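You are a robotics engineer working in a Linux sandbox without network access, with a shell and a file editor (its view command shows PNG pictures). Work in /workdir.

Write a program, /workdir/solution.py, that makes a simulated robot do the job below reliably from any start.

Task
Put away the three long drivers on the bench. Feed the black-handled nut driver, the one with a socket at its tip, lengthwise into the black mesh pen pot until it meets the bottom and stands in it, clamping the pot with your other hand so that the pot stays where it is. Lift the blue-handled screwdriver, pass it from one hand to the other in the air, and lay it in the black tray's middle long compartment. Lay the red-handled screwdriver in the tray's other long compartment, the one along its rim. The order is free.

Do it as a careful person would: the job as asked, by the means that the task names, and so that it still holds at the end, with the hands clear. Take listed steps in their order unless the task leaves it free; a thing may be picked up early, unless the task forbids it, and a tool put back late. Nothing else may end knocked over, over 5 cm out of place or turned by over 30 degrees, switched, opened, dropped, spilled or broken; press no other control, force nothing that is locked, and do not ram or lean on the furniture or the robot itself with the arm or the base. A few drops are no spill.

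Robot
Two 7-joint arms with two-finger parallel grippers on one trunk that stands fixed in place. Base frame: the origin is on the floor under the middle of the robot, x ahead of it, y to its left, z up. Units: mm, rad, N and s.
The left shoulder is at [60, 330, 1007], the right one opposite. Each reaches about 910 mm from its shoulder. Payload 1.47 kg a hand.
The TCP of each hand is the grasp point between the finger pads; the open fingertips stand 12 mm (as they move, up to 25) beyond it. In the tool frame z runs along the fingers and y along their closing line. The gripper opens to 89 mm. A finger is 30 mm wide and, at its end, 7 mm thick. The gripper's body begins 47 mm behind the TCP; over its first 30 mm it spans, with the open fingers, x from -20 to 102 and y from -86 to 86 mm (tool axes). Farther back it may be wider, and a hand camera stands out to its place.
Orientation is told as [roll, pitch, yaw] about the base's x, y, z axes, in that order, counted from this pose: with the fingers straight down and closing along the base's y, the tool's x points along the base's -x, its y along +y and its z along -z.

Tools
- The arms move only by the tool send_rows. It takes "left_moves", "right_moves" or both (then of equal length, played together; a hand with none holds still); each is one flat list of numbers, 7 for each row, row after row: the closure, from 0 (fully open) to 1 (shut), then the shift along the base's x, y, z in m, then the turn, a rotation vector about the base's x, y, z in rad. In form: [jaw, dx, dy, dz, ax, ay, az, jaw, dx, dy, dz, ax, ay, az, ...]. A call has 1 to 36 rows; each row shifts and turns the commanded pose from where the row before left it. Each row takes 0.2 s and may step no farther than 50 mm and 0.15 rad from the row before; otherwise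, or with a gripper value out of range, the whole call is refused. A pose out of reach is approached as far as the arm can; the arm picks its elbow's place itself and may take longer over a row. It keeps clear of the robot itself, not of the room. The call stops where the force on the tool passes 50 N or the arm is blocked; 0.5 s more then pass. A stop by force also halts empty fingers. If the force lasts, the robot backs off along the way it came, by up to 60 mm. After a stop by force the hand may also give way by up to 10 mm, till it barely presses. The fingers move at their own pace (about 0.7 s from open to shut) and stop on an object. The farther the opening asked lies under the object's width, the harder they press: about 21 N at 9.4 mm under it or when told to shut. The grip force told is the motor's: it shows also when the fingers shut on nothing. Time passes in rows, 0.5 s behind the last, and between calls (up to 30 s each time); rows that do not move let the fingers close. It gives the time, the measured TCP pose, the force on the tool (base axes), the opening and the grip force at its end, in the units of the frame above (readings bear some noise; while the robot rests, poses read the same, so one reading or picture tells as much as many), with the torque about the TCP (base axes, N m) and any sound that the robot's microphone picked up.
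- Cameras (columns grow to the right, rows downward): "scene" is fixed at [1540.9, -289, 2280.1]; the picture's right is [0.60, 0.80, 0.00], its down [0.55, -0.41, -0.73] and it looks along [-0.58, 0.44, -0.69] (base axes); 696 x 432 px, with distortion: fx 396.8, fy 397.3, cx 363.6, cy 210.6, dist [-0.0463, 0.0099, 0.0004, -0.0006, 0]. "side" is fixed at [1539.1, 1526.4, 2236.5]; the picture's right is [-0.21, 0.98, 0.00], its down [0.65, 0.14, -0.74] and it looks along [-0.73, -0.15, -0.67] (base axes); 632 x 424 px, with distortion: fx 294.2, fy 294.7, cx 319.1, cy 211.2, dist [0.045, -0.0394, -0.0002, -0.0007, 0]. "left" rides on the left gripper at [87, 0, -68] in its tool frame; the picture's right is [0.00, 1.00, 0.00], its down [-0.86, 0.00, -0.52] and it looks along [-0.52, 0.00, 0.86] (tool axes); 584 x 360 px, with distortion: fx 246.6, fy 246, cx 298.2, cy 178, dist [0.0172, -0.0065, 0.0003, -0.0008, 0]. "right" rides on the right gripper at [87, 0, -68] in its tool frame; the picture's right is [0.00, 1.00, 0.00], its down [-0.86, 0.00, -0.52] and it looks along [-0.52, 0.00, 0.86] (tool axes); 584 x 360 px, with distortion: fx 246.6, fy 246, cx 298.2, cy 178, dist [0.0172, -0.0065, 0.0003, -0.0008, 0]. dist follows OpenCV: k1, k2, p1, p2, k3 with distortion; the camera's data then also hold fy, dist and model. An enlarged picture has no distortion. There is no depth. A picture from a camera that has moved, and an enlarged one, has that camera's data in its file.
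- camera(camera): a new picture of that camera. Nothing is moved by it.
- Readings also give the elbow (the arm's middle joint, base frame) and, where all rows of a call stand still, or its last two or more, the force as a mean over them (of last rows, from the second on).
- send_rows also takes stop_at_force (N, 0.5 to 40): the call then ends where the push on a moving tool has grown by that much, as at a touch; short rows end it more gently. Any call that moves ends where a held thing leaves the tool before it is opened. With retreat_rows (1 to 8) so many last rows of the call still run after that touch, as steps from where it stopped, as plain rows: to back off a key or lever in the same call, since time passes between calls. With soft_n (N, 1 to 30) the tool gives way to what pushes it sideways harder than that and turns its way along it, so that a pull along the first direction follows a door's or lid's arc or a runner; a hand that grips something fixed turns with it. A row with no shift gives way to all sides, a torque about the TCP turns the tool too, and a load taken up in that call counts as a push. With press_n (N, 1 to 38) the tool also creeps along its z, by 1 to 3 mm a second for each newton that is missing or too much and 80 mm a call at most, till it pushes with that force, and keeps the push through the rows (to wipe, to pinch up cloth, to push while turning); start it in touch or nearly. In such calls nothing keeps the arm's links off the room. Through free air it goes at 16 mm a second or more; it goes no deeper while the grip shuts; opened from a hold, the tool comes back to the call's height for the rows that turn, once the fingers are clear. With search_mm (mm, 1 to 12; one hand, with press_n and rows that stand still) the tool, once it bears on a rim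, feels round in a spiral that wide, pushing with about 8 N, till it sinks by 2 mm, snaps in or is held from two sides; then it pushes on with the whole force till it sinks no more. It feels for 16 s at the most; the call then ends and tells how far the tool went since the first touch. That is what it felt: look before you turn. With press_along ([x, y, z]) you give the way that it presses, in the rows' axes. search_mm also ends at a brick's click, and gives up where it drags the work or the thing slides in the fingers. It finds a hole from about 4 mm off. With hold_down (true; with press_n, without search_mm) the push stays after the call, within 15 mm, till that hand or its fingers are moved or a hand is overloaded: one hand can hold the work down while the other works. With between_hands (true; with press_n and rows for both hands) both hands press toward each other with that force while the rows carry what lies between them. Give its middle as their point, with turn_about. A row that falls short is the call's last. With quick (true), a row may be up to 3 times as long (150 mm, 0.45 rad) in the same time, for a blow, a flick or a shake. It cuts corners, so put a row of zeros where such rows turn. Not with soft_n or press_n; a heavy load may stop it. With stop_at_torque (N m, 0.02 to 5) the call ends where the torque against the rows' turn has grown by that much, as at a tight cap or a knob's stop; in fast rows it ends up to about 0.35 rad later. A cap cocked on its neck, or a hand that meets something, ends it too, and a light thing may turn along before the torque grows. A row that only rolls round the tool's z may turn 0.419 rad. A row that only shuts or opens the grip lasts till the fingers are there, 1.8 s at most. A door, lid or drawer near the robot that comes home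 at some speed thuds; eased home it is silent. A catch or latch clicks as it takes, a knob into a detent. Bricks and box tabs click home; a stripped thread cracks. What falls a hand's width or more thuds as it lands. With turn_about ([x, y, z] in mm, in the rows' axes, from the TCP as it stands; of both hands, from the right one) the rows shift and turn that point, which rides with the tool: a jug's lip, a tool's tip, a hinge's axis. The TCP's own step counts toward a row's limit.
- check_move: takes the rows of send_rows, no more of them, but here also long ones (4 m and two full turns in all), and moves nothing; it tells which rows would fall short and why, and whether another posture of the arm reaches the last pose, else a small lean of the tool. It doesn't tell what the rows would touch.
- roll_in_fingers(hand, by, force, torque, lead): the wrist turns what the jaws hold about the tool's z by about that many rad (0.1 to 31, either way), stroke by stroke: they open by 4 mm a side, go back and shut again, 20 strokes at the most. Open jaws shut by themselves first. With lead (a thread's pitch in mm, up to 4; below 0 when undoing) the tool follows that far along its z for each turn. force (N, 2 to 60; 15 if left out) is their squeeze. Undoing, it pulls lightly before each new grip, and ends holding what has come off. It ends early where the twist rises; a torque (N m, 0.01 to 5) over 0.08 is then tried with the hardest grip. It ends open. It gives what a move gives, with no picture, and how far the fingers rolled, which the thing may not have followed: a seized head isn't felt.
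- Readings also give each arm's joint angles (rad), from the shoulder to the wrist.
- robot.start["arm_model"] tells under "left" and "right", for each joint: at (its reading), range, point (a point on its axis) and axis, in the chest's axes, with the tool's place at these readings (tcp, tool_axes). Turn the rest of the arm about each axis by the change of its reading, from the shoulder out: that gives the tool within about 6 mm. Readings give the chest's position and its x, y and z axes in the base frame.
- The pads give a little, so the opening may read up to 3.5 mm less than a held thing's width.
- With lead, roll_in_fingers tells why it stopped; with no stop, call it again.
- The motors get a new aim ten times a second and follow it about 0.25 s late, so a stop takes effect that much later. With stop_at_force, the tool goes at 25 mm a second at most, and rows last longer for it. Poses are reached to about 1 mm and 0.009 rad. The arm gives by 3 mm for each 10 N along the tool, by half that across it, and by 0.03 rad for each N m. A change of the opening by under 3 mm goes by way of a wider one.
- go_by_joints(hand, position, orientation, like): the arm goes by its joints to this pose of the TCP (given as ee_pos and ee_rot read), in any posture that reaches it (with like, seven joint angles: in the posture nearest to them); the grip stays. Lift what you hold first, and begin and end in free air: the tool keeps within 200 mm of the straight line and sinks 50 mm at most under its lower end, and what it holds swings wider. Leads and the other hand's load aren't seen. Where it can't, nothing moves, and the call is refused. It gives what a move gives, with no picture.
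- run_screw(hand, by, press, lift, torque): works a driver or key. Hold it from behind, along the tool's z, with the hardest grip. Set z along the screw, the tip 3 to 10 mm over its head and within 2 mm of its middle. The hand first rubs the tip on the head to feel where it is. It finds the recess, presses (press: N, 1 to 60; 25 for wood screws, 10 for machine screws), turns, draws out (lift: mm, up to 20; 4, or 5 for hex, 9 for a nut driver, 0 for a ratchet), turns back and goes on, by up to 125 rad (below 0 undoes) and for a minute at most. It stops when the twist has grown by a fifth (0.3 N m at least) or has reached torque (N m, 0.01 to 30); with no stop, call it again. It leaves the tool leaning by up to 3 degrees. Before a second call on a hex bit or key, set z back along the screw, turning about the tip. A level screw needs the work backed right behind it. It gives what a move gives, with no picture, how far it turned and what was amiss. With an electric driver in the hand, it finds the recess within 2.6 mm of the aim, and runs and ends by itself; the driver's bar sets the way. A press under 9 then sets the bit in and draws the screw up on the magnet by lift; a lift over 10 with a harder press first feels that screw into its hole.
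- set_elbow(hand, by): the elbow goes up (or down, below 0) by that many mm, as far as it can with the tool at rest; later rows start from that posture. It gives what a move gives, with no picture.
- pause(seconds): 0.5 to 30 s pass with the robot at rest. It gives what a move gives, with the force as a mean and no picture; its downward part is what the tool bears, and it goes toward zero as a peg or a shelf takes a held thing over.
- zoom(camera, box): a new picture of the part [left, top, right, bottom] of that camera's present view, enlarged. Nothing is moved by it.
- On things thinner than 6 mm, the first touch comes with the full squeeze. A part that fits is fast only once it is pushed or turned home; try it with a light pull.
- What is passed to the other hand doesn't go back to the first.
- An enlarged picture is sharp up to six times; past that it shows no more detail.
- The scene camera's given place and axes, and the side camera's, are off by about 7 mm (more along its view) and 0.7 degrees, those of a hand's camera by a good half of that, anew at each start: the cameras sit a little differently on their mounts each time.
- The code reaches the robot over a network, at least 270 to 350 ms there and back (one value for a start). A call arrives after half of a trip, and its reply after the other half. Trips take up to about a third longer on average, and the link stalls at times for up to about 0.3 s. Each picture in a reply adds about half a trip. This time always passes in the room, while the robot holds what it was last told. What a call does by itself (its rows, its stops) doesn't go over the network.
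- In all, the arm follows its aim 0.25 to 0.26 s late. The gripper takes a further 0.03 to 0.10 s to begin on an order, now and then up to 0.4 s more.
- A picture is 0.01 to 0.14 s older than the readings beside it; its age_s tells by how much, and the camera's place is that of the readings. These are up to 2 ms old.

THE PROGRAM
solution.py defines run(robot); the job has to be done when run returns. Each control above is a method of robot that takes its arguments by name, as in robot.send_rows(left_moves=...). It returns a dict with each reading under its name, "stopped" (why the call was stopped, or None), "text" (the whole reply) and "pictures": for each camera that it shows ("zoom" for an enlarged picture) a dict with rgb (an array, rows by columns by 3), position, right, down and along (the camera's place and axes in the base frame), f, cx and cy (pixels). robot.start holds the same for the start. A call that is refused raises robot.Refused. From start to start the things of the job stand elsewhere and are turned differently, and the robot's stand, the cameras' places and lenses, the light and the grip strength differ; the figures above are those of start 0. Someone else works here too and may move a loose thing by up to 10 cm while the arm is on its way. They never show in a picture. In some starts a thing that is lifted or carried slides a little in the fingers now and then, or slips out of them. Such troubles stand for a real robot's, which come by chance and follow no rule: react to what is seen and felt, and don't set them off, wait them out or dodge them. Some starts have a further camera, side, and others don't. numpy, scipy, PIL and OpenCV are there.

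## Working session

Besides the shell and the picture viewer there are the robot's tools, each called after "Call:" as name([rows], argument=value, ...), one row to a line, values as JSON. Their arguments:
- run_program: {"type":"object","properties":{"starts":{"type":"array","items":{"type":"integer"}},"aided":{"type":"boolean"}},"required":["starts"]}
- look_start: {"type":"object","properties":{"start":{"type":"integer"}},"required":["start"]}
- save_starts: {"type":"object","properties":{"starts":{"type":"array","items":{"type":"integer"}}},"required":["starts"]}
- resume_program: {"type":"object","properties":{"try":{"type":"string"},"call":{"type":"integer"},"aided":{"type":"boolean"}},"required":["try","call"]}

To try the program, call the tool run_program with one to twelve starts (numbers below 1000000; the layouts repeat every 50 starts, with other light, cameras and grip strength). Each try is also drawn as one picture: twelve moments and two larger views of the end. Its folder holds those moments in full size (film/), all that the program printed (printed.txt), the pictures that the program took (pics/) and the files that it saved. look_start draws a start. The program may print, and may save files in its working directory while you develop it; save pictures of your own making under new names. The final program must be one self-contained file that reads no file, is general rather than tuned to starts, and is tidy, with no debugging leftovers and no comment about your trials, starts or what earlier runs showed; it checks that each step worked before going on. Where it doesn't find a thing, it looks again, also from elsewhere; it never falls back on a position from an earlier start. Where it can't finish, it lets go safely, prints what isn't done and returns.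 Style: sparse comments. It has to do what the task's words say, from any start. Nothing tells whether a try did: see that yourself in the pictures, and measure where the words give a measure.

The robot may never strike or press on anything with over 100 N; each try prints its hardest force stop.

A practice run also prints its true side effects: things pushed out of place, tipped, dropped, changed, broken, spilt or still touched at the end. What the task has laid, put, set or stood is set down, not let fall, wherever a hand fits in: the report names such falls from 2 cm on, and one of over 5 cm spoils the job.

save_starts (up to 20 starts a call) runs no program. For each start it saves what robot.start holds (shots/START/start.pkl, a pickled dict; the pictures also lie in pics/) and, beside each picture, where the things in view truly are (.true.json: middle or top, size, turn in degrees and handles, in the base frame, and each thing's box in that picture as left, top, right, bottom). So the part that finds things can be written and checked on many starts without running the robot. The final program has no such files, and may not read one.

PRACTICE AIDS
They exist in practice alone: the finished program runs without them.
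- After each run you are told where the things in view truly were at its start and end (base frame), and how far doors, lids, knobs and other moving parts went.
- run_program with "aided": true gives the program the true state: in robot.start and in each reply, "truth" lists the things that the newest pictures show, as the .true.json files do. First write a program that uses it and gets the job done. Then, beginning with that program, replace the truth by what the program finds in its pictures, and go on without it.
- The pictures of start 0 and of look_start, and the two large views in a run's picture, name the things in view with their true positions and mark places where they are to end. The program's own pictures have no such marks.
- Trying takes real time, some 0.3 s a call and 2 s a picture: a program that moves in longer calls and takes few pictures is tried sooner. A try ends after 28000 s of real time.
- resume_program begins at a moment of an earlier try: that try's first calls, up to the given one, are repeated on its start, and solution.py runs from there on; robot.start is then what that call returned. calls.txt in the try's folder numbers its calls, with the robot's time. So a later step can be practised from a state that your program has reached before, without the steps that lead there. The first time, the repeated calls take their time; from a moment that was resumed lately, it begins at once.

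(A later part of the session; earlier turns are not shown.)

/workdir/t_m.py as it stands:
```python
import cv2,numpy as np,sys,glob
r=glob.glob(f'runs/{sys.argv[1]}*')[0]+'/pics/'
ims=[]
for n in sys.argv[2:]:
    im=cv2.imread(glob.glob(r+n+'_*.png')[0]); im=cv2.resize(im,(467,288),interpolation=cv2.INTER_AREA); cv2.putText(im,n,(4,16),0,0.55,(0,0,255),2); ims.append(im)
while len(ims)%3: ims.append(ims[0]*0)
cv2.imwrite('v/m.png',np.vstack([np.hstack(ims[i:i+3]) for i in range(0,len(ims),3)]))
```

```bash
cd /workdir && cat src/c_arms.py src/d_space.py
```

```text
# ---------------------------------------------------------------- arms

def hand_spheres(width):
    """Spheres (x, y, z, radius) that stand for the gripper, its camera and the wrist, in the tool frame."""
    tip, half = fingertip(width), width / 2
    joint = np.array([half + 9, tip - 46])
    knuckle = np.array([39 + 0.385 * width, -45 - 25 * (width / FULL_OPEN) ** 2.5])
    finger = ([(x, half + 3.4, tip - 3.4, 3.4) for x in (-12, -4, 4, 12)]
              + [(x, half + r, tip - z, r) for x, r in ((-11, 4), (0, 7.3), (11, 4)) for z in (17, 25, 33)]
              + [(-7, *joint, 9), (7, *joint, 9), (0, *(joint + knuckle) / 2, 12), (0, *knuckle, 14),
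                 (0, 36, -72, 22), (0, 14, -72, 26), (0, 20, -105, 32), (0, 12, -140, 38)])
    rest = [(0, 0, -180, 42), (0, 0, -215, 45), (88, 0, -81, 21), (62, 0, -102, 15), (-40, 0, -100, 24)]
    return np.r_[finger, np.array(finger) * [1, -1, 1, 1], rest]


def placed(spheres, p, R):
    """The spheres at one or many poses."""
    middles = spheres[:, :3] @ np.swapaxes(R, -1, -2) + p[..., None, :]
    return np.concatenate([middles, np.broadcast_to(spheres[:, 3:], middles.shape[:-1] + (1,))], -1)


def bottom(spheres):
    return (spheres[..., 2] - spheres[..., 3]).min(-1)


def stacked(poses):
    return np.array([pose.p for pose in poses]), np.array([pose.R for pose in poses])


def pointing(z, x):
    """The tool's axes with the fingers along z and the camera on the side of x."""
    z = unit(z)
    x = across(x, z)
    return np.c_[x, np.cross(z, x), z]


class Arm:
    """Kinematics for batches of joint angles."""
    EASY = np.array([0.0, 0.3, 0.0, 1.2, 0.0, 1.0, 0.0])
    PULL = np.array([0.12, 0.12, 0.4, 0.12, 0.12, 0.12, 0.04])
    SEEDS = np.array([[0, 0.3, 0, 1.2, 0, 1, roll] for roll in (-2, 0, 2)]
                     + [[0, 0.4, 0, 1.8, 1.5, 1.2, roll] for roll in (-2, 0, 2)])

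    def __init__(self, start, hand):
        model, chest = start["arm_model"][hand], Pose(start["chest position"], np.transpose(start["chest axes"]))
        self.zero, (self.low, self.high) = np.array(model["at"]), np.transpose(model["range"])
        self.points, self.axes = chest.apply(np.array(model["point"])), unit(np.array(model["axis"]) @ chest.R.T)
        self.tcp = chest.apply(np.array(model["tcp"]))
        self.tool = Rotation.from_matrix(chest.R @ np.transpose(model["tool_axes"])).as_matrix()
        self.cross = np.array([np.cross(np.eye(3), axis) for axis in self.axes])

    def forward(self, q):
        R, shift, points, axes = np.eye(3)[None], np.zeros((len(q), 3)), [], []
        for angle, point, axis, K in zip((q - self.zero).T[..., None, None], self.points, self.axes, self.cross):
            points.append(R @ point + shift)
            R = R @ (np.eye(3) + np.sin(angle) * K + (1 - np.cos(angle)) * (K @ K))
            axes.append(R @ axis)
            shift = points[-1] - R @ point
        return R @ self.tcp + shift, R @ self.tool, np.stack(points, 1), np.stack(axes, 1)

    def solve(self, p, R, q, rounds=36):
        """Joint angles near q for the poses, and what each posture costs (infinite if it falls short)."""
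        for left in range(rounds, -1, -1):
            tcp, tool, points, axes = self.forward(q)
            error = np.c_[(p - tcp) / 300, Rotation.from_matrix(R @ tool.swapaxes(1, 2)).as_rotvec()]
            if not left:
                return q, np.where(np.abs(error).max(1) < 0.004, self.strain(q), np.inf)
            J = np.concatenate([np.cross(axes, tcp[:, None] - points) / 300, axes], 2).swapaxes(1, 2)
            drift = self.PULL * (self.EASY - q) + np.clip(q, self.low + 0.5, self.high - 0.5) - q
            drift = drift[..., None] * (left > 6)
            gains = np.linalg.solve(J @ J.swapaxes(1, 2) + 1e-3 * np.eye(6), error[..., None] - J @ drift)
            step = (J.swapaxes(1, 2) @ gains + drift)[..., 0]
            step *= 0.4 / np.maximum(np.abs(step).max(1, keepdims=True), 0.4)
            q = np.clip(q + step, self.low + 0.05, self.high - 0.05)

    def strain(self, q):
        """Grows near a joint's stop, with the arm stretched, the wrist straight or the elbow swung out."""
        room = np.minimum(q - self.low, self.high - q)
        return (3 * (ramp(room, 0.45, 0) ** 2).sum(1) + 3 * ramp(q[:, 3], 2.2, 2.75) ** 2
                + 3 * ramp(q[:, 5], 0.5, 0) + 0.5 * q[:, 2] ** 2 + 2 * ramp(np.abs(q[:, 0]), 1.2, 2.0))

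    def spheres(self, q, tool_spheres):
        """Spheres on the links from the elbow on, and those that ride on the tool."""
        tcp, tool, points, _ = self.forward(q)
        elbow, wrist = points[:, 3:4], points[:, 5:6]
        links = elbow + np.linspace(0, 1, 7)[:, None] * (wrist - elbow)
        radii = np.broadcast_to(np.linspace(70, 55, 7)[:, None], (len(q), 7, 1))
        return np.concatenate([np.concatenate([links, radii], 2), placed(tool_spheres, tcp, tool)], 1)


class Rig:
    """The robot: its readings, plain moves and pictures. watch is called after each move."""

    def __init__(self, robot, watch):
        self.robot, self.now, self.watch = robot, robot.start, watch
        self.arms = {hand: Arm(robot.start, hand) for hand in HANDS}
        self.jaw = {hand: max(0.0, 1 - self.width(hand) / FULL_OPEN) for hand in HANDS}
        self.cameras = {}

    def tool(self, hand):
        return Pose(self.now[hand + "_ee_pos"],
                    Rotation.from_euler("xyz", self.now[hand + "_ee_rot"]).as_matrix() @ FINGERS_DOWN)

    def joints(self, hand):
        return np.array(self.now[hand + "_joint angles"])

    def width(self, hand):
        return self.now[hand + "_width"]

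    def call(self, control, **arguments):
        try:
            self.now = getattr(self.robot, control)(**arguments)
        except self.robot.Refused as refusal:
            raise Refused(f"{control} was refused: {refusal}") from None
        self.watch()
        return self.now["stopped"]

    def rows(self, hand, steps, **options):
        """Plays steps (shift in mm, turn in rad); returns why they were stopped, if they were."""
        rows = np.c_[np.full(len(steps), self.jaw[hand]), np.array(steps) / [1000, 1000, 1000, 1, 1, 1]]
        return self.call("send_rows", **{hand + "_moves": rows.ravel().tolist()}, **options)

    def way_to(self, hand, goal):
        tool = self.tool(hand)
        return np.r_[goal.p - tool.p, Rotation.from_matrix(goal.R @ tool.R.T).as_rotvec()]

    def line(self, hand, goal, step=22.0):
        """Moves straight to a pose through free air, easing in and out."""
        way = self.way_to(hand, goal)
        count = int(np.clip(2 + 1.6 * max(np.linalg.norm(way[:3]) / step, np.linalg.norm(way[3:]) / 0.1), 2, 35))
        shares = np.r_[np.diff(-0.5 * np.cos(np.linspace(0, np.pi, count + 1))), 0]
        stopped = self.rows(hand, shares[:, None] * way)
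        if stopped or np.linalg.norm(self.way_to(hand, goal)[:3]) > 8:
            raise Failed(f"the {hand} hand did not get there ({stopped})")

    def feel(self, hand, goal, force, slow=0.0):
        """Moves towards a pose, creeping over the last stretch; tells whether something was touched."""
        way = self.way_to(hand, goal)
        length = np.linalg.norm(way[:3])
        slow, creeping = min(slow, 0.9 * length), int(np.ceil(slow / 1.5))
        quick = int(np.clip(1 + (length - slow) / 5, 1, 35 - creeping))
        shares = [(1 - slow / length) / quick] * quick + [slow / length / max(creeping, 1)] * creeping + [0]
        return bool(self.rows(hand, np.outer(shares, way), stop_at_force=force))

    def grip(self, hand, opening):
        self.jaw[hand] = float(np.clip(1 - opening / FULL_OPEN, 0, 1))
        self.rows(hand, np.zeros((4, 6)))
        return self.width(hand)

    def weight(self, hand):
        self.rows(hand, np.zeros((5, 6)))
        return -self.now[hand + "_mean force"][2]

    def swing(self, hand, q):
        tcp, tool = self.arms[hand].forward(q[None])[:2]
        orientation = Rotation.from_matrix(tool[0] @ FINGERS_DOWN).as_euler("xyz")
        try:
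            stopped = self.call("go_by_joints", hand=hand, position=tcp[0].tolist(), orientation=orientation.tolist(),
                                like=q.tolist())
        except Refused:
            stopped = self.trace(hand, q)
        if stopped or np.linalg.norm(self.tool(hand).p - tcp[0]) > 15:
            raise Failed(f"the {hand} arm did not get there")

    def trace(self, hand, q):
        """Follows by rows the tool's way of a move by the joints."""
        here = self.joints(hand)
        for count in (12, 22, 35, 70, 140):
            shares = 0.5 - 0.5 * np.cos(np.linspace(0, np.pi, count + 1))[:, None]
            tcp, tool = self.arms[hand].forward(here + shares * (q - here))[:2]
            steps = np.c_[np.diff(tcp, axis=0), Rotation.from_matrix(tool[1:] @ tool[:-1].swapaxes(1, 2)).as_rotvec()]
            if np.linalg.norm(steps.reshape(-1, 2, 3), axis=2).max(0) @ [1 / 45, 1 / 0.14] < 1:
                break
        for first in range(0, count, 35):
            if stopped := self.rows(hand, steps[first:first + 35]):
                return stopped
        return None

    def view(self, hand, picture=None, calibrate=False):
        picture = picture or self.robot.camera(camera=hand)["pictures"][hand]
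        if hand not in self.cameras:
            self.cameras[hand] = HandCamera(picture)
        if calibrate and self.width(hand) > FULL_OPEN - 0.6:
            self.cameras[hand].calibrate(picture)
        return View(picture, self.cameras[hand], [(self.tool(h), self.width(h)) for h in HANDS])


# ---------------------------------------------------------------- the workplace

class Workplace:
    """Knows where things are, finds them again and brings the hands past them."""
    SURE, LIKELY, FAINT = 0.66, 0.42, 0.27
    OVER_BENCH, PAST_THINGS = 75.0, 35.0
    LOOKOUTS = ((490, 230), (490, -230), (450, 0), (420, 500), (680, 250), (680, -150), (400, -480), (300, 150))

    def __init__(self, robot):
        self.rig = Rig(robot, self.watch_loads)
        self.bench = BENCH_GUESS
        self.places, self.hints, self.loads, self.doubted = {}, {}, {}, set()

    def holder(self, thing):
        return next((hand for hand, load in self.loads.items() if load[0] is thing), None)

    def watch_loads(self):
        for hand, (driver, _) in list(self.loads.items()):
            if self.rig.width(hand) < 1.2:
                del self.loads[hand]
                self.hints[driver] = self.rig.tool(hand).p[:2]
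                raise Slipped(f"the {driver.name} has slipped out of the {hand} hand")

    # ---- distances

    def outfit(self, hand, width=None):
        """The spheres that ride on a tool."""
        spheres = hand_spheres(self.rig.width(hand) if width is None else width)
        if hand in self.loads:
            driver, state = self.loads[hand]
            spheres = np.r_[spheres, driver.spheres(state)]
        return spheres

    def gaps(self, spheres, hand=None, without=()):
        """For each set of spheres, its distance from the things and, for a hand, from the other arm."""
        points, radius = spheres[..., :3].reshape(-1, 3), spheres[..., 3]
        nearest, balls = np.full(len(points), 1e3), []
        for thing, state in self.places.items():
            if thing in without:
                continue
            if thing in DRIVERS:
                balls.append(thing.spheres(state))
            else:
                nearest = np.minimum(nearest, thing.distance(state, points))
        if hand:
            other = OTHER[hand]
            balls.append(self.rig.arms[other].spheres(self.rig.joints(other)[None], self.outfit(other))[0])
        for group in balls:
            nearest = np.minimum(nearest, (cdist(points, group[:, :3]) - group[:, 3]).min(1))
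        return (nearest.reshape(radius.shape) - radius).min(-1)

    def headroom(self, hand, q):
        """By how much postures keep the distances that are wanted on the way."""
        spheres = self.rig.arms[hand].spheres(q, self.outfit(hand))
        return np.minimum(self.gaps(spheres, hand) - self.PAST_THINGS, bottom(spheres) - self.bench - self.OVER_BENCH)

    # ---- postures and ways

    def postures(self, hand, poses, *further):
        """The best posture for each pose and its cost, if the arm can go on from it through the further poses."""
        arm, here = self.rig.arms[hand], self.rig.joints(hand)
        count, seeds = len(poses), len(arm.SEEDS)
        p, R = (np.repeat(a, seeds, 0) for a in stacked(poses))
        q, cost = arm.solve(p, R, np.tile(arm.SEEDS, (count, 1)))
        cost += 0.08 * np.abs(q - here).sum(1)
        best = cost.reshape(count, seeds).argmin(1) + seeds * np.arange(count)
        first, cost = q[best], cost[best]
        q = first
        for poses in further:
            q, more = arm.solve(*stacked(poses), q, rounds=14)
            links = arm.spheres(q, np.zeros((0, 4)))
            cost = cost + more + np.where((self.gaps(links) > 10) & (bottom(links) > self.bench + 35), 0, np.inf)
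        return first, cost

    def travel(self, hand, goal):
        """Takes the arm to a posture, over things if the direct way is not clear."""
        arm, start = self.rig.arms[hand], self.rig.joints(hand)
        if np.abs(goal - start).max() < 0.02:
            return
        wanted = min(0.0, self.headroom(hand, np.array([start, goal])).min()) - 6
        shares = np.linspace(0, 1, 24)[:, None]
        marks = np.array([start, (start + goal) / 2, goal])
        tcp, tool = arm.forward(marks)[:2]
        routes, rises = [[goal]], (70, 140, 220, 300)
        if hand in self.loads and tcp[1, 0] < tcp[::2, 0].mean() - 30:
            # A load is not swung out towards the bench's front edge.
            tcp[1, 0] = tcp[::2, 0].mean()
            routes, rises = [], (0, *rises)
        for rise, side in product(rises, (0, 120)):
            raised, cost = arm.solve(tcp + [0, side * SIDE[hand], rise], tool, marks, rounds=20)
            routes += [[*raised[use], goal] for use in ([1], [0], [2], [0, 2], [0, 1, 2])
                       if np.isfinite(cost[use]).all()]
        for route in routes:
            path = np.concatenate([a + shares * (b - a) for a, b in zip([start] + route, route)])
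            if self.headroom(hand, path).min() > wanted:
                for q in route:
                    self.rig.swing(hand, q)
                return
        raise Failed(f"there is no clear way for the {hand} arm")

    def go_to_one(self, hand, poses, costs=0.0):
        q, cost = self.postures(hand, poses)
        cost = cost + costs + np.where(self.headroom(hand, q) > -10, 0, np.inf)
        if not np.isfinite(cost.min()):
            raise Failed(f"the {hand} hand can't get there")
        self.travel(hand, q[cost.argmin()])

    def park(self, hand):
        """Takes a hand out of the other's way; one with a load stays low over the bench."""
        spot = [560, 400, 170] if hand in self.loads else [380, 520, 300]
        spot = np.multiply(spot, [1, SIDE[hand], 1]) + self.bench * Z
        if np.linalg.norm(self.rig.tool(hand).p - spot) > 20:
            sides = (X, Y, -X, -Y) if hand in self.loads else (X,)
            self.go_to_one(hand, [Pose(spot, pointing(-Z, side)) for side in sides])

    def look_at(self, hand, point, distance=430.0, sights=(-Z,)):
        """Takes a picture of a point, with the camera looking along one of the sights."""
        mount, poses, costs = HandCamera.MOUNT, [], []
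        for (rank, sight), side, farther in product(enumerate(sights), range(0, 360, 45), (1.0, 1.2)):
            R = pointing(sight, turn(Z, side) @ X) @ turn(Y, 17)
            poses.append(Pose(point - distance * farther * unit(sight) - R @ mount.p, R))
            costs.append(rank + farther + abs(np.sin(np.radians(side))))
        self.go_to_one(hand, poses, np.array(costs))
        return self.rig.view(hand, calibrate=True)

    # ---- finding things

    def floor_at(self, point):
        in_tray = TRAY in self.places and (np.abs(TRAY.pose(self.places[TRAY]).local(point)[:2]) < TRAY.HALF).all()
        return self.bench + TRAY.FLOOR * in_tray

    def fit(self, thing, state, views):
        """Refines a state and tells how well each view agrees. A driver is at rest on the floor, if that fits."""
        if thing in DRIVERS:
            free = thing.refine(state, views, thing.LOOSE, start=7.0)
            floor = self.floor_at(free[:3])
            fits = [free] * int(bottom(thing.spheres(free)) > floor - 6) + [thing.settle(free, views, floor)]
        else:
            fits = [thing.refine(np.r_[state[:2], self.bench, state[3:]], views, thing.PRIOR, start=7.0)]
        beliefs = np.array([[thing.belief(fit, view) for view in views] for fit in fits])
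        best = -1 if beliefs[-1].mean() > beliefs[0].mean() - 0.08 else 0
        return fits[best], beliefs[best]

    def showing(self, thing, state, views):
        """The views that show a thing near this state."""
        return [view for view in views
                if thing.belief(thing.refine(state, [view], thing.PRIOR, start=9.0), view) > self.LIKELY]

    def candidates(self, thing, view, near=None):
        """Where a view may show a thing, the likelier ways of resting first."""
        if thing not in DRIVERS:
            yield thing.find(view, self.bench, near)
            return
        yield thing.find(view, self.bench if near is None else self.floor_at(near[:3]), near)
        if near is None or near[2] > self.bench + 60:
            if POT in self.places:
                yield thing.find_at_pot(view, self.places[POT])
            if thing is NUT:
                yield thing.find_upright(view, self.bench)
        for rise, sag in ((30, 0), (14, 14), (14, -10)):
            yield thing.find(view, self.bench + rise, near, sag)

    def mistaken(self, thing, state, view):
        """Whether what looks like the nut driver may be something else: it is half hidden, or another's dark grip."""
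        sight = unit(state[:3] - view.eye)
        grips = [other for other in self.places.keys() & {FLAT, CROSS}
                 if np.linalg.norm(np.cross(self.places[other][:3] - view.eye, sight)) < 20]
        return thing is NUT and (not thing.in_view(state, view)
                                 or any(other.belief(self.places[other], view) > 0.3 for other in grips))

    def identify(self, thing, views, ways=1):
        """Notes the place on which the views agree best, if they agree well enough."""
        best, score = None, 0.0
        for view in views[::-1]:
            for state, belief in islice(self.candidates(thing, view), ways):
                if belief < 0.3 or self.mistaken(thing, state, view):
                    continue
                others = self.showing(thing, state, [v for v in views if v is not view])
                state, beliefs = self.fit(thing, state, others + [view])
                total = max(beliefs.max() * 1.4, beliefs[beliefs > self.LIKELY].sum())
                if total > score:
                    best, score = state, total
                if score > 1.5:
                    break
            if score > 1.5:
                break
        if score > 1.0:
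            self.places[thing] = best
        return score > 1.0

    def doubt(self, thing):
        """Has a thing looked for again; until then the hands keep clear of its old place."""
        if thing in self.places:
            self.hints[thing] = self.places[thing][:2]
            self.doubted.add(thing)

    def search(self, thing):
        """Looks round the bench, nearest to where it was last, until the thing is found."""
        spots, views = np.array(self.LOOKOUTS, float), []
        if thing in self.hints:
            spots = np.r_[spots, np.clip(self.hints[thing], [350, -500], [650, 500]) + [[0, 0], [60, 90]]]
            spots = spots[np.argsort(np.linalg.norm(spots - self.hints[thing], axis=1))]
        for spot in spots:
            hand = min(HANDS, key=lambda h: 1000 * (h in self.loads) - SIDE[h] * np.clip(spot[1], -400, 400))
            try:
                self.park(OTHER[hand])
                self.rig.grip(hand, 0 if hand in self.loads else FULL_OPEN)
                views.append(self.look_at(hand, np.r_[spot, self.bench]))
            except Failed:
                continue
            self.refresh(views[-1])
            if self.identify(thing, views[-2:], ways=1 if len(views) < 2 else None):
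                return
        self.places.pop(thing, None)

    def locate(self, *needed):
        for thing in dict.fromkeys((*needed, *self.doubted)):
            if not self.holder(thing) and (thing in self.doubted or thing not in self.places):
                self.doubted.discard(thing)
                self.search(thing)
                if thing in needed and thing not in self.places:
                    raise NoWay(f"the {thing.name} was not found")

    def staying(self, thing, views):
        """A thing's state if it has kept its height and direction, and how well the last view agrees."""
        state = thing.refine(self.places[thing], views, thing.KEPT)
        return state, thing.belief(state, views[-1])

    def follow(self, thing, views, least=LIKELY):
        """Brings a thing's place up to date from the last view; tells how far off it was."""
        old, view = self.places[thing], views[-1]
        state, (belief,) = self.fit(thing, old, [view])
        for other, other_belief in self.candidates(thing, view, old) if belief < self.SURE else ():
            if other_belief > belief + 0.1 and not self.mistaken(thing, other, view):
                state, (belief,) = self.fit(thing, other, [view])
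            if belief >= self.SURE:
                break
        kept, kept_belief = self.staying(thing, views)
        if thing in DRIVERS and belief < self.SURE and kept_belief > max(belief - 0.3, self.FAINT):
            state = kept
        elif belief < least:
            raise Lost(thing)
        elif len(views) > 1 and thing.apart(state, old) < 8:
            state = self.fit(thing, state, views)[0]
        self.places[thing] = state
        return thing.apart(state, old)

    def refresh(self, view, without=()):
        """Looks after the things that this view should show; tells whether one has moved."""
        moved = False
        for thing, state in list(self.places.items()):
            if thing not in without and thing.in_view(state, view) and self.staying(thing, [view])[1] < self.FAINT:
                with suppress(Lost):
                    moved |= self.follow(thing, [view], self.SURE) > 8
        return moved

    def survey(self):
        start = self.rig.robot.start["pictures"]
        views = [self.rig.view(hand, start.get(hand), calibrate=True) for hand in HANDS]
        for hand, (x, y) in zip(HANDS, self.LOOKOUTS):
            with suppress(Failed):
                views.append(self.look_at(hand, np.array([x, y, self.bench])))
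        for thing in (TRAY, POT, *DRIVERS):
            self.identify(thing, views)
        heights = [thing.refine(state, showing, thing.LOOSE)[2] - thing.height for thing, state in self.places.items()
                   if len(showing := self.showing(thing, state, views)) > 1]
        if len(heights) > 2:
            self.bench = float(np.median(heights))
```

```bash
cd /workdir && python t_m.py 045_start1111 023 030 034 037 050 063 067 069 075 089 091 097 118 121 124
```

```text
(no output)
```

View /workdir/v/m.png

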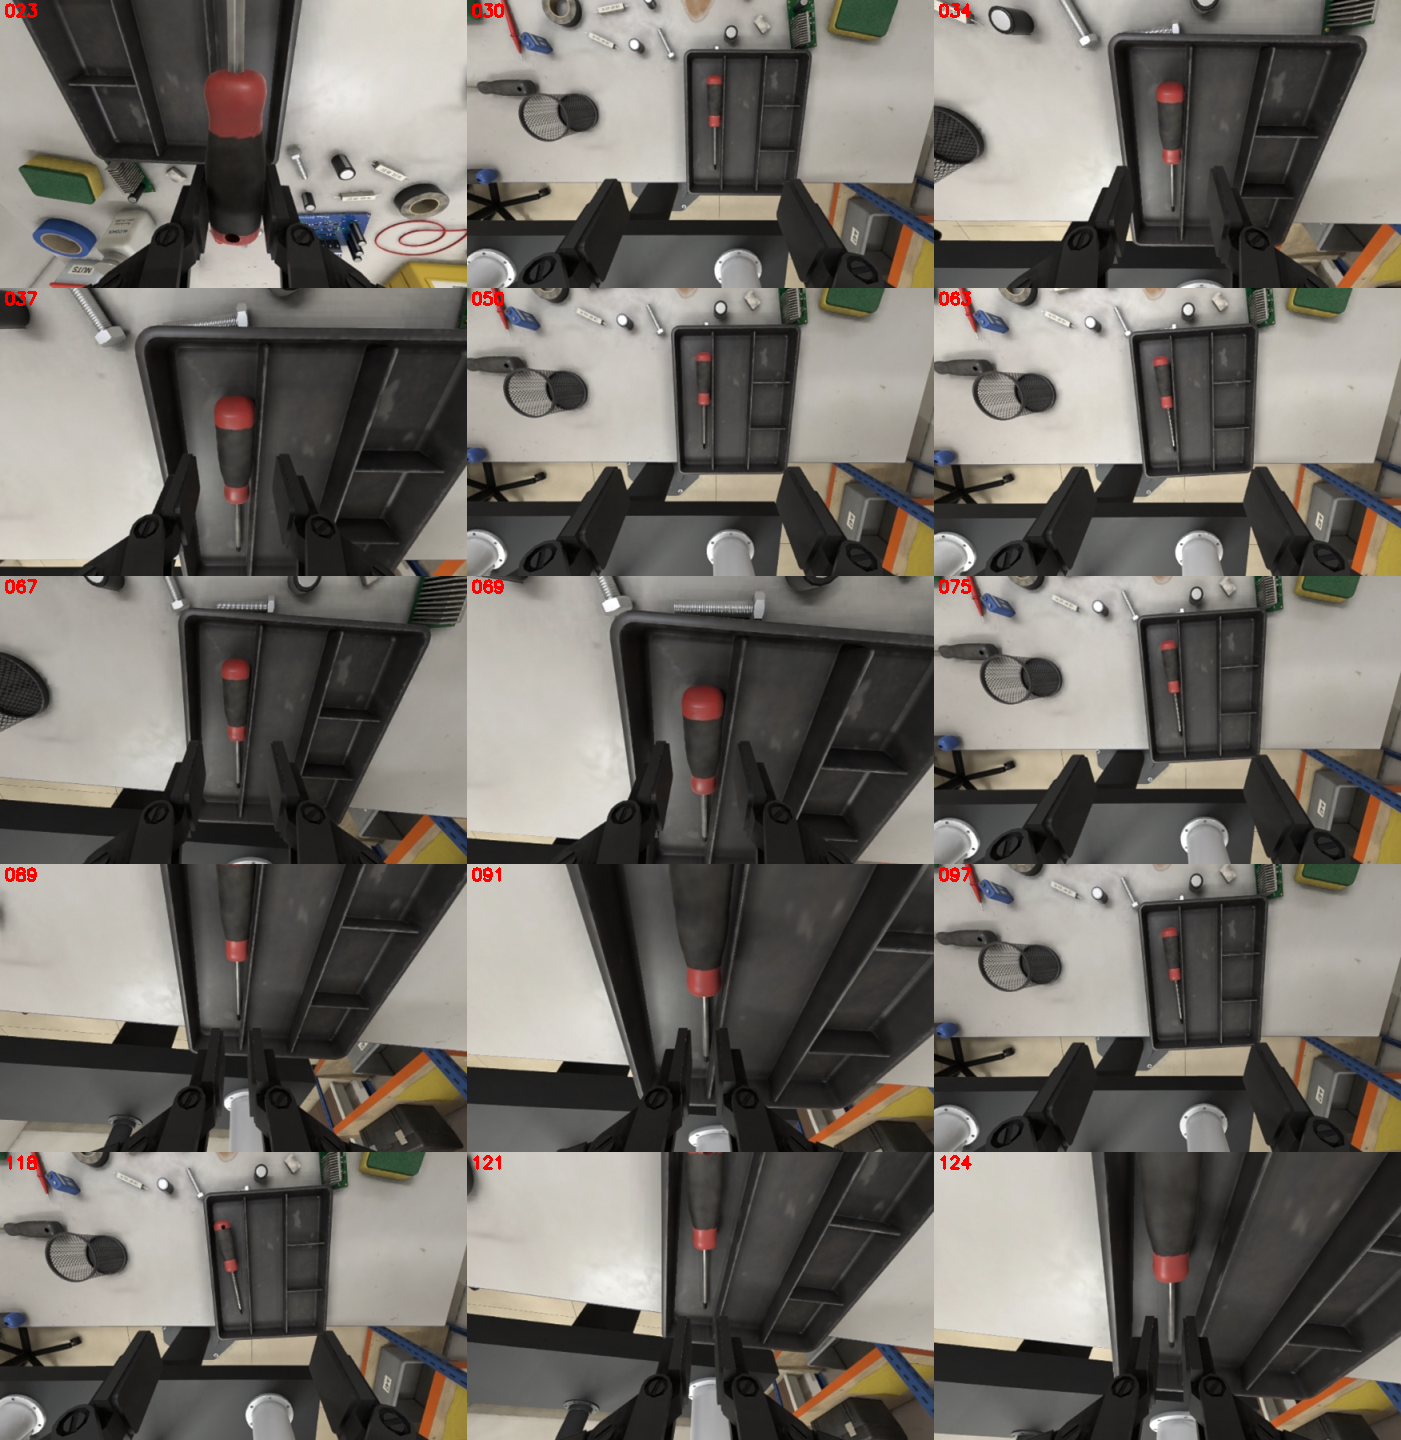

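```bash
cd /workdir && ls runs/045_start1117/pics | grep png | tr '\n' ' '; echo; sed -n 1,60p runs/045_start1117/calls.txt | cut -c1-60 | paste - - - ; sed -n '/^class Tray/,$p' src/b_vision.py
```

```text
000_left.png 000_right.png 000_scene.png 000_side.png 002_left.png 005_right.png 011_right.png 013_right.png 019_right.png 021_right.png 030_right.png 033_right.png 035_right.png 044_left.png 049_right.png 051_right.png 062_right.png 067_left.png 069_left.png 076_left.png 082_left.png 083_right.png 086_left.png 087_right.png 094_right.png 103_right.png 105_right.png 114_right.png 119_left.png 122_left.png 127_left.png 131_right.png 133_right.png 139_left.png 141_left.png 155_right.png 158_right.png 160_right.png 163_right.png 
1 4.1 s go_by_joints	2 4.4 s camera	3 8.8 s go_by_joints
4 9.1 s camera	5 16.5 s go_by_joints	6 20.3 s go_by_joints
7 22.3 s send_rows	8 22.6 s camera	9 25.2 s send_rows
10 25.5 s camera	11 28.2 s send_rows	12 33.3 s go_by_joints
13 35.1 s send_rows	14 35.4 s camera	15 38.0 s send_rows
16 38.3 s camera	17 42.2 s send_rows	18 44.0 s send_rows
19 46.0 s send_rows	20 51.4 s send_rows	21 53.8 s send_rows
22 54.1 s camera	23 56.6 s go_by_joints	24 56.9 s camera
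25 59.6 s send_rows	26 59.9 s camera	27 63.5 s send_rows
28 65.0 s go_by_joints	29 67.3 s send_rows	30 69.0 s send_rows
31 70.7 s send_rows	32 73.8 s go_by_joints	33 74.1 s camera
34 77.8 s go_by_joints	35 79.6 s go_by_joints	36 79.9 s camera
37 82.6 s send_rows	38 82.9 s camera	39 84.6 s send_rows
40 88.2 s send_rows	41 90.0 s send_rows	42 93.2 s send_rows
43 95.4 s send_rows	44 97.0 s send_rows	45 98.5 s go_by_joints
46 98.8 s camera	47 101.1 s go_by_joints	48 103.0 s go_by_joints
49 105.0 s send_rows	50 105.4 s camera	51 108.0 s send_rows
52 108.3 s camera	53 112.1 s send_rows	54 114.1 s send_rows
55 116.1 s send_rows	56 118.5 s send_rows	57 118.8 s camera
58 120.9 s send_rows	59 123.2 s go_by_joints	60 125.1 s go_by_joints
class Tray(Thing):
    """State: the middle of its foot and its turn. The long compartments lie on its +y side."""
    name = "tray"
    HALF, RIM, FLOOR = np.array([150.0, 120.0]), 33.0, 4.0
    MIDDLE_LANE, RIM_LANE = 4.0, 78.0
    # Boxes as middle and half size: outer walls, long dividers, short dividers.
    WALLS = np.array([(145, 0, 17.5, 5, 120, 17.5), (-145, 0, 17.5, 5, 120, 17.5),
                      (0, 116, 17.5, 150, 4, 17.5), (0, -116, 17.5, 150, 4, 17.5), (0, 43, 15, 140, 1.5, 15),
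                      (0, -35, 15, 140, 1.5, 15), (47, -75, 15, 1.5, 40, 15), (-47, -75, 15, 1.5, 40, 15)])
    NUDGE, APART, SEEN = (0.1, 0.1, 0.1, 0.001), 250, 0.45
    PRIOR, LOOSE = np.diag([0.02, 0.02, 1.5, 1]), np.diag([0.02, 0.02, 0.05, 1])
    KEPT, height = PRIOR, 0.0

    def pose(self, state):
        return Pose(state[:3], turn(Z, np.degrees(state[3])))

    def distance(self, state, points):
        """From the walls and dividers."""
        out = np.abs(self.pose(state).local(points)[:, None] - self.WALLS[:, :3]) - self.WALLS[:, 3:]
        return (np.linalg.norm(np.maximum(out, 0), axis=2) + np.minimum(out.max(2), 0)).min(1)

    def place(self, states, points):
        along = heading(states[:, 3])[:, None]
        return points[:, :1] * along + points[:, 1:2] * np.cross(Z, along) + points[:, 2:] * Z

    def outline(self, states, eye):
        rows = [(sign * normal, t * tangent, tangent) for normal, tangent, half in ((X, Y, 102), (Y, X, 132))
                for sign in (1, -1) for t in np.linspace(-half, half, half // 5)]
        normal, shift, tangent = (np.array(a) for a in zip(*rows))
        points = states[:, None, :3] + self.place(states, normal * np.r_[self.HALF, 0] + shift + self.RIM * Z)
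        outward = self.place(states, normal)
        sight = eye - points
        valid = np.sum(sight * outward, -1) < 0.3 * sight[..., 2]
        return points, self.place(states, tangent), outward, np.full(len(rows), SHADE), valid

    def likeness(self, states, view):
        grid = np.array(list(product(np.linspace(-130, 130, 5), np.linspace(-100, 100, 5), [self.RIM])))
        uv = view.project(states[:, None, :3] + self.place(states, grid))
        seen = view.sees(uv)
        dark = ramp(sample(view.edges, uv)[..., SHADE], 0.3, 0.5)
        return ramp(mean_where(dark, seen), 0.6, 0.85) * (seen.sum(1) >= 6)

    def profiles(self, state, view):
        """For each divider in view, the tray's axis that crosses it and the brightness along that, mm by mm."""
        for x, y, _, half_x, half_y, _ in self.WALLS[4:]:
            axis = int(half_x > half_y)
            line = [x, y, 30] + np.linspace(-0.8, 0.8, 20)[:, None] * max(half_x, half_y) * (Y, X)[axis]
            uv = view.project(self.pose(state).apply(line + np.arange(-15, 16)[:, None, None] * (X, Y)[axis]))
            seen = view.sees(uv).all(0)
            if seen.sum() > 4:
                yield axis, np.median(np.log(sample(view.light, uv[:, seen]) + 0.05), axis=1)

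    def dividers(self, state, view):
        """How plainly the dividers show where this state has them."""
        contrasts = np.array([np.ptp(profile[9:-9]) for _, profile in self.profiles(state, view)])
        return ramp(contrasts, 0.08, 0.3).sum() / max(len(contrasts), 3)

    def align(self, state, view):
        """Shifts a state onto the dividers' light top edges, which show even from close by, if they do."""
        ridges = np.zeros((2, 23))
        for axis, profile in self.profiles(state, view):
            ridges[axis] += np.maximum(profile[4:-4] - np.maximum(profile[:-8], profile[8:]), 0)
        if ridges.max(1).min() < 0.11:
            return None
        shift = ridges.argmax(1) - 11
        return np.r_[self.pose(state).apply(np.r_[shift - np.clip(shift, -2, 2), 0]), state[3]]

    def turns(self, state):
        return state, state + [0, 0, 0, np.pi]

    def belief(self, state, view):
        return self.quality(state, view) * ramp(max(self.dividers(s, view) for s in self.turns(state)), 0.1, 0.6)

    def find(self, view, floor, near=None):
        spots = view.dark_spots(floor + self.RIM, 10) - self.RIM * Z
        turns = np.radians(np.arange(-90, 90, 5.0))
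        if near is not None:
            span = np.arange(-120, 121, 10.0)
            spots = np.stack(np.meshgrid(span + near[0], span + near[1], [floor]), -1).reshape(-1, 3)
            turns = near[3] + np.radians(np.arange(-30, 31, 5.0))
        guesses = np.c_[np.repeat(spots, len(turns), 0), np.tile(turns, len(spots))]
        state, quality = self.best_fit(guesses, view, self.PRIOR, 9, keep=6)
        if state is not None and near is None:
            state = max(self.turns(state), key=lambda s: self.dividers(s, view))
        return state, quality


NUT = Driver("nut driver", SHADE, 229.0, 104.0, (15.6, 80.0), (15.2, 2.3))
FLAT = Driver("blue screwdriver", BLUE, 213.0, 104.0, (15.6, 80.2), (15.1, 2.7))
CROSS = Driver("red screwdriver", RED, 203.0, 102.0, (16.5, 77.6), (14.2, 3.3))
DRIVERS = (FLAT, CROSS, NUT)
POT, TRAY = Pot(), Tray()
```

```bash
cd /workdir && python t_m.py 045_start1117 013 019 021 030 033 035 044 049 051
```

```text
(no output)
```

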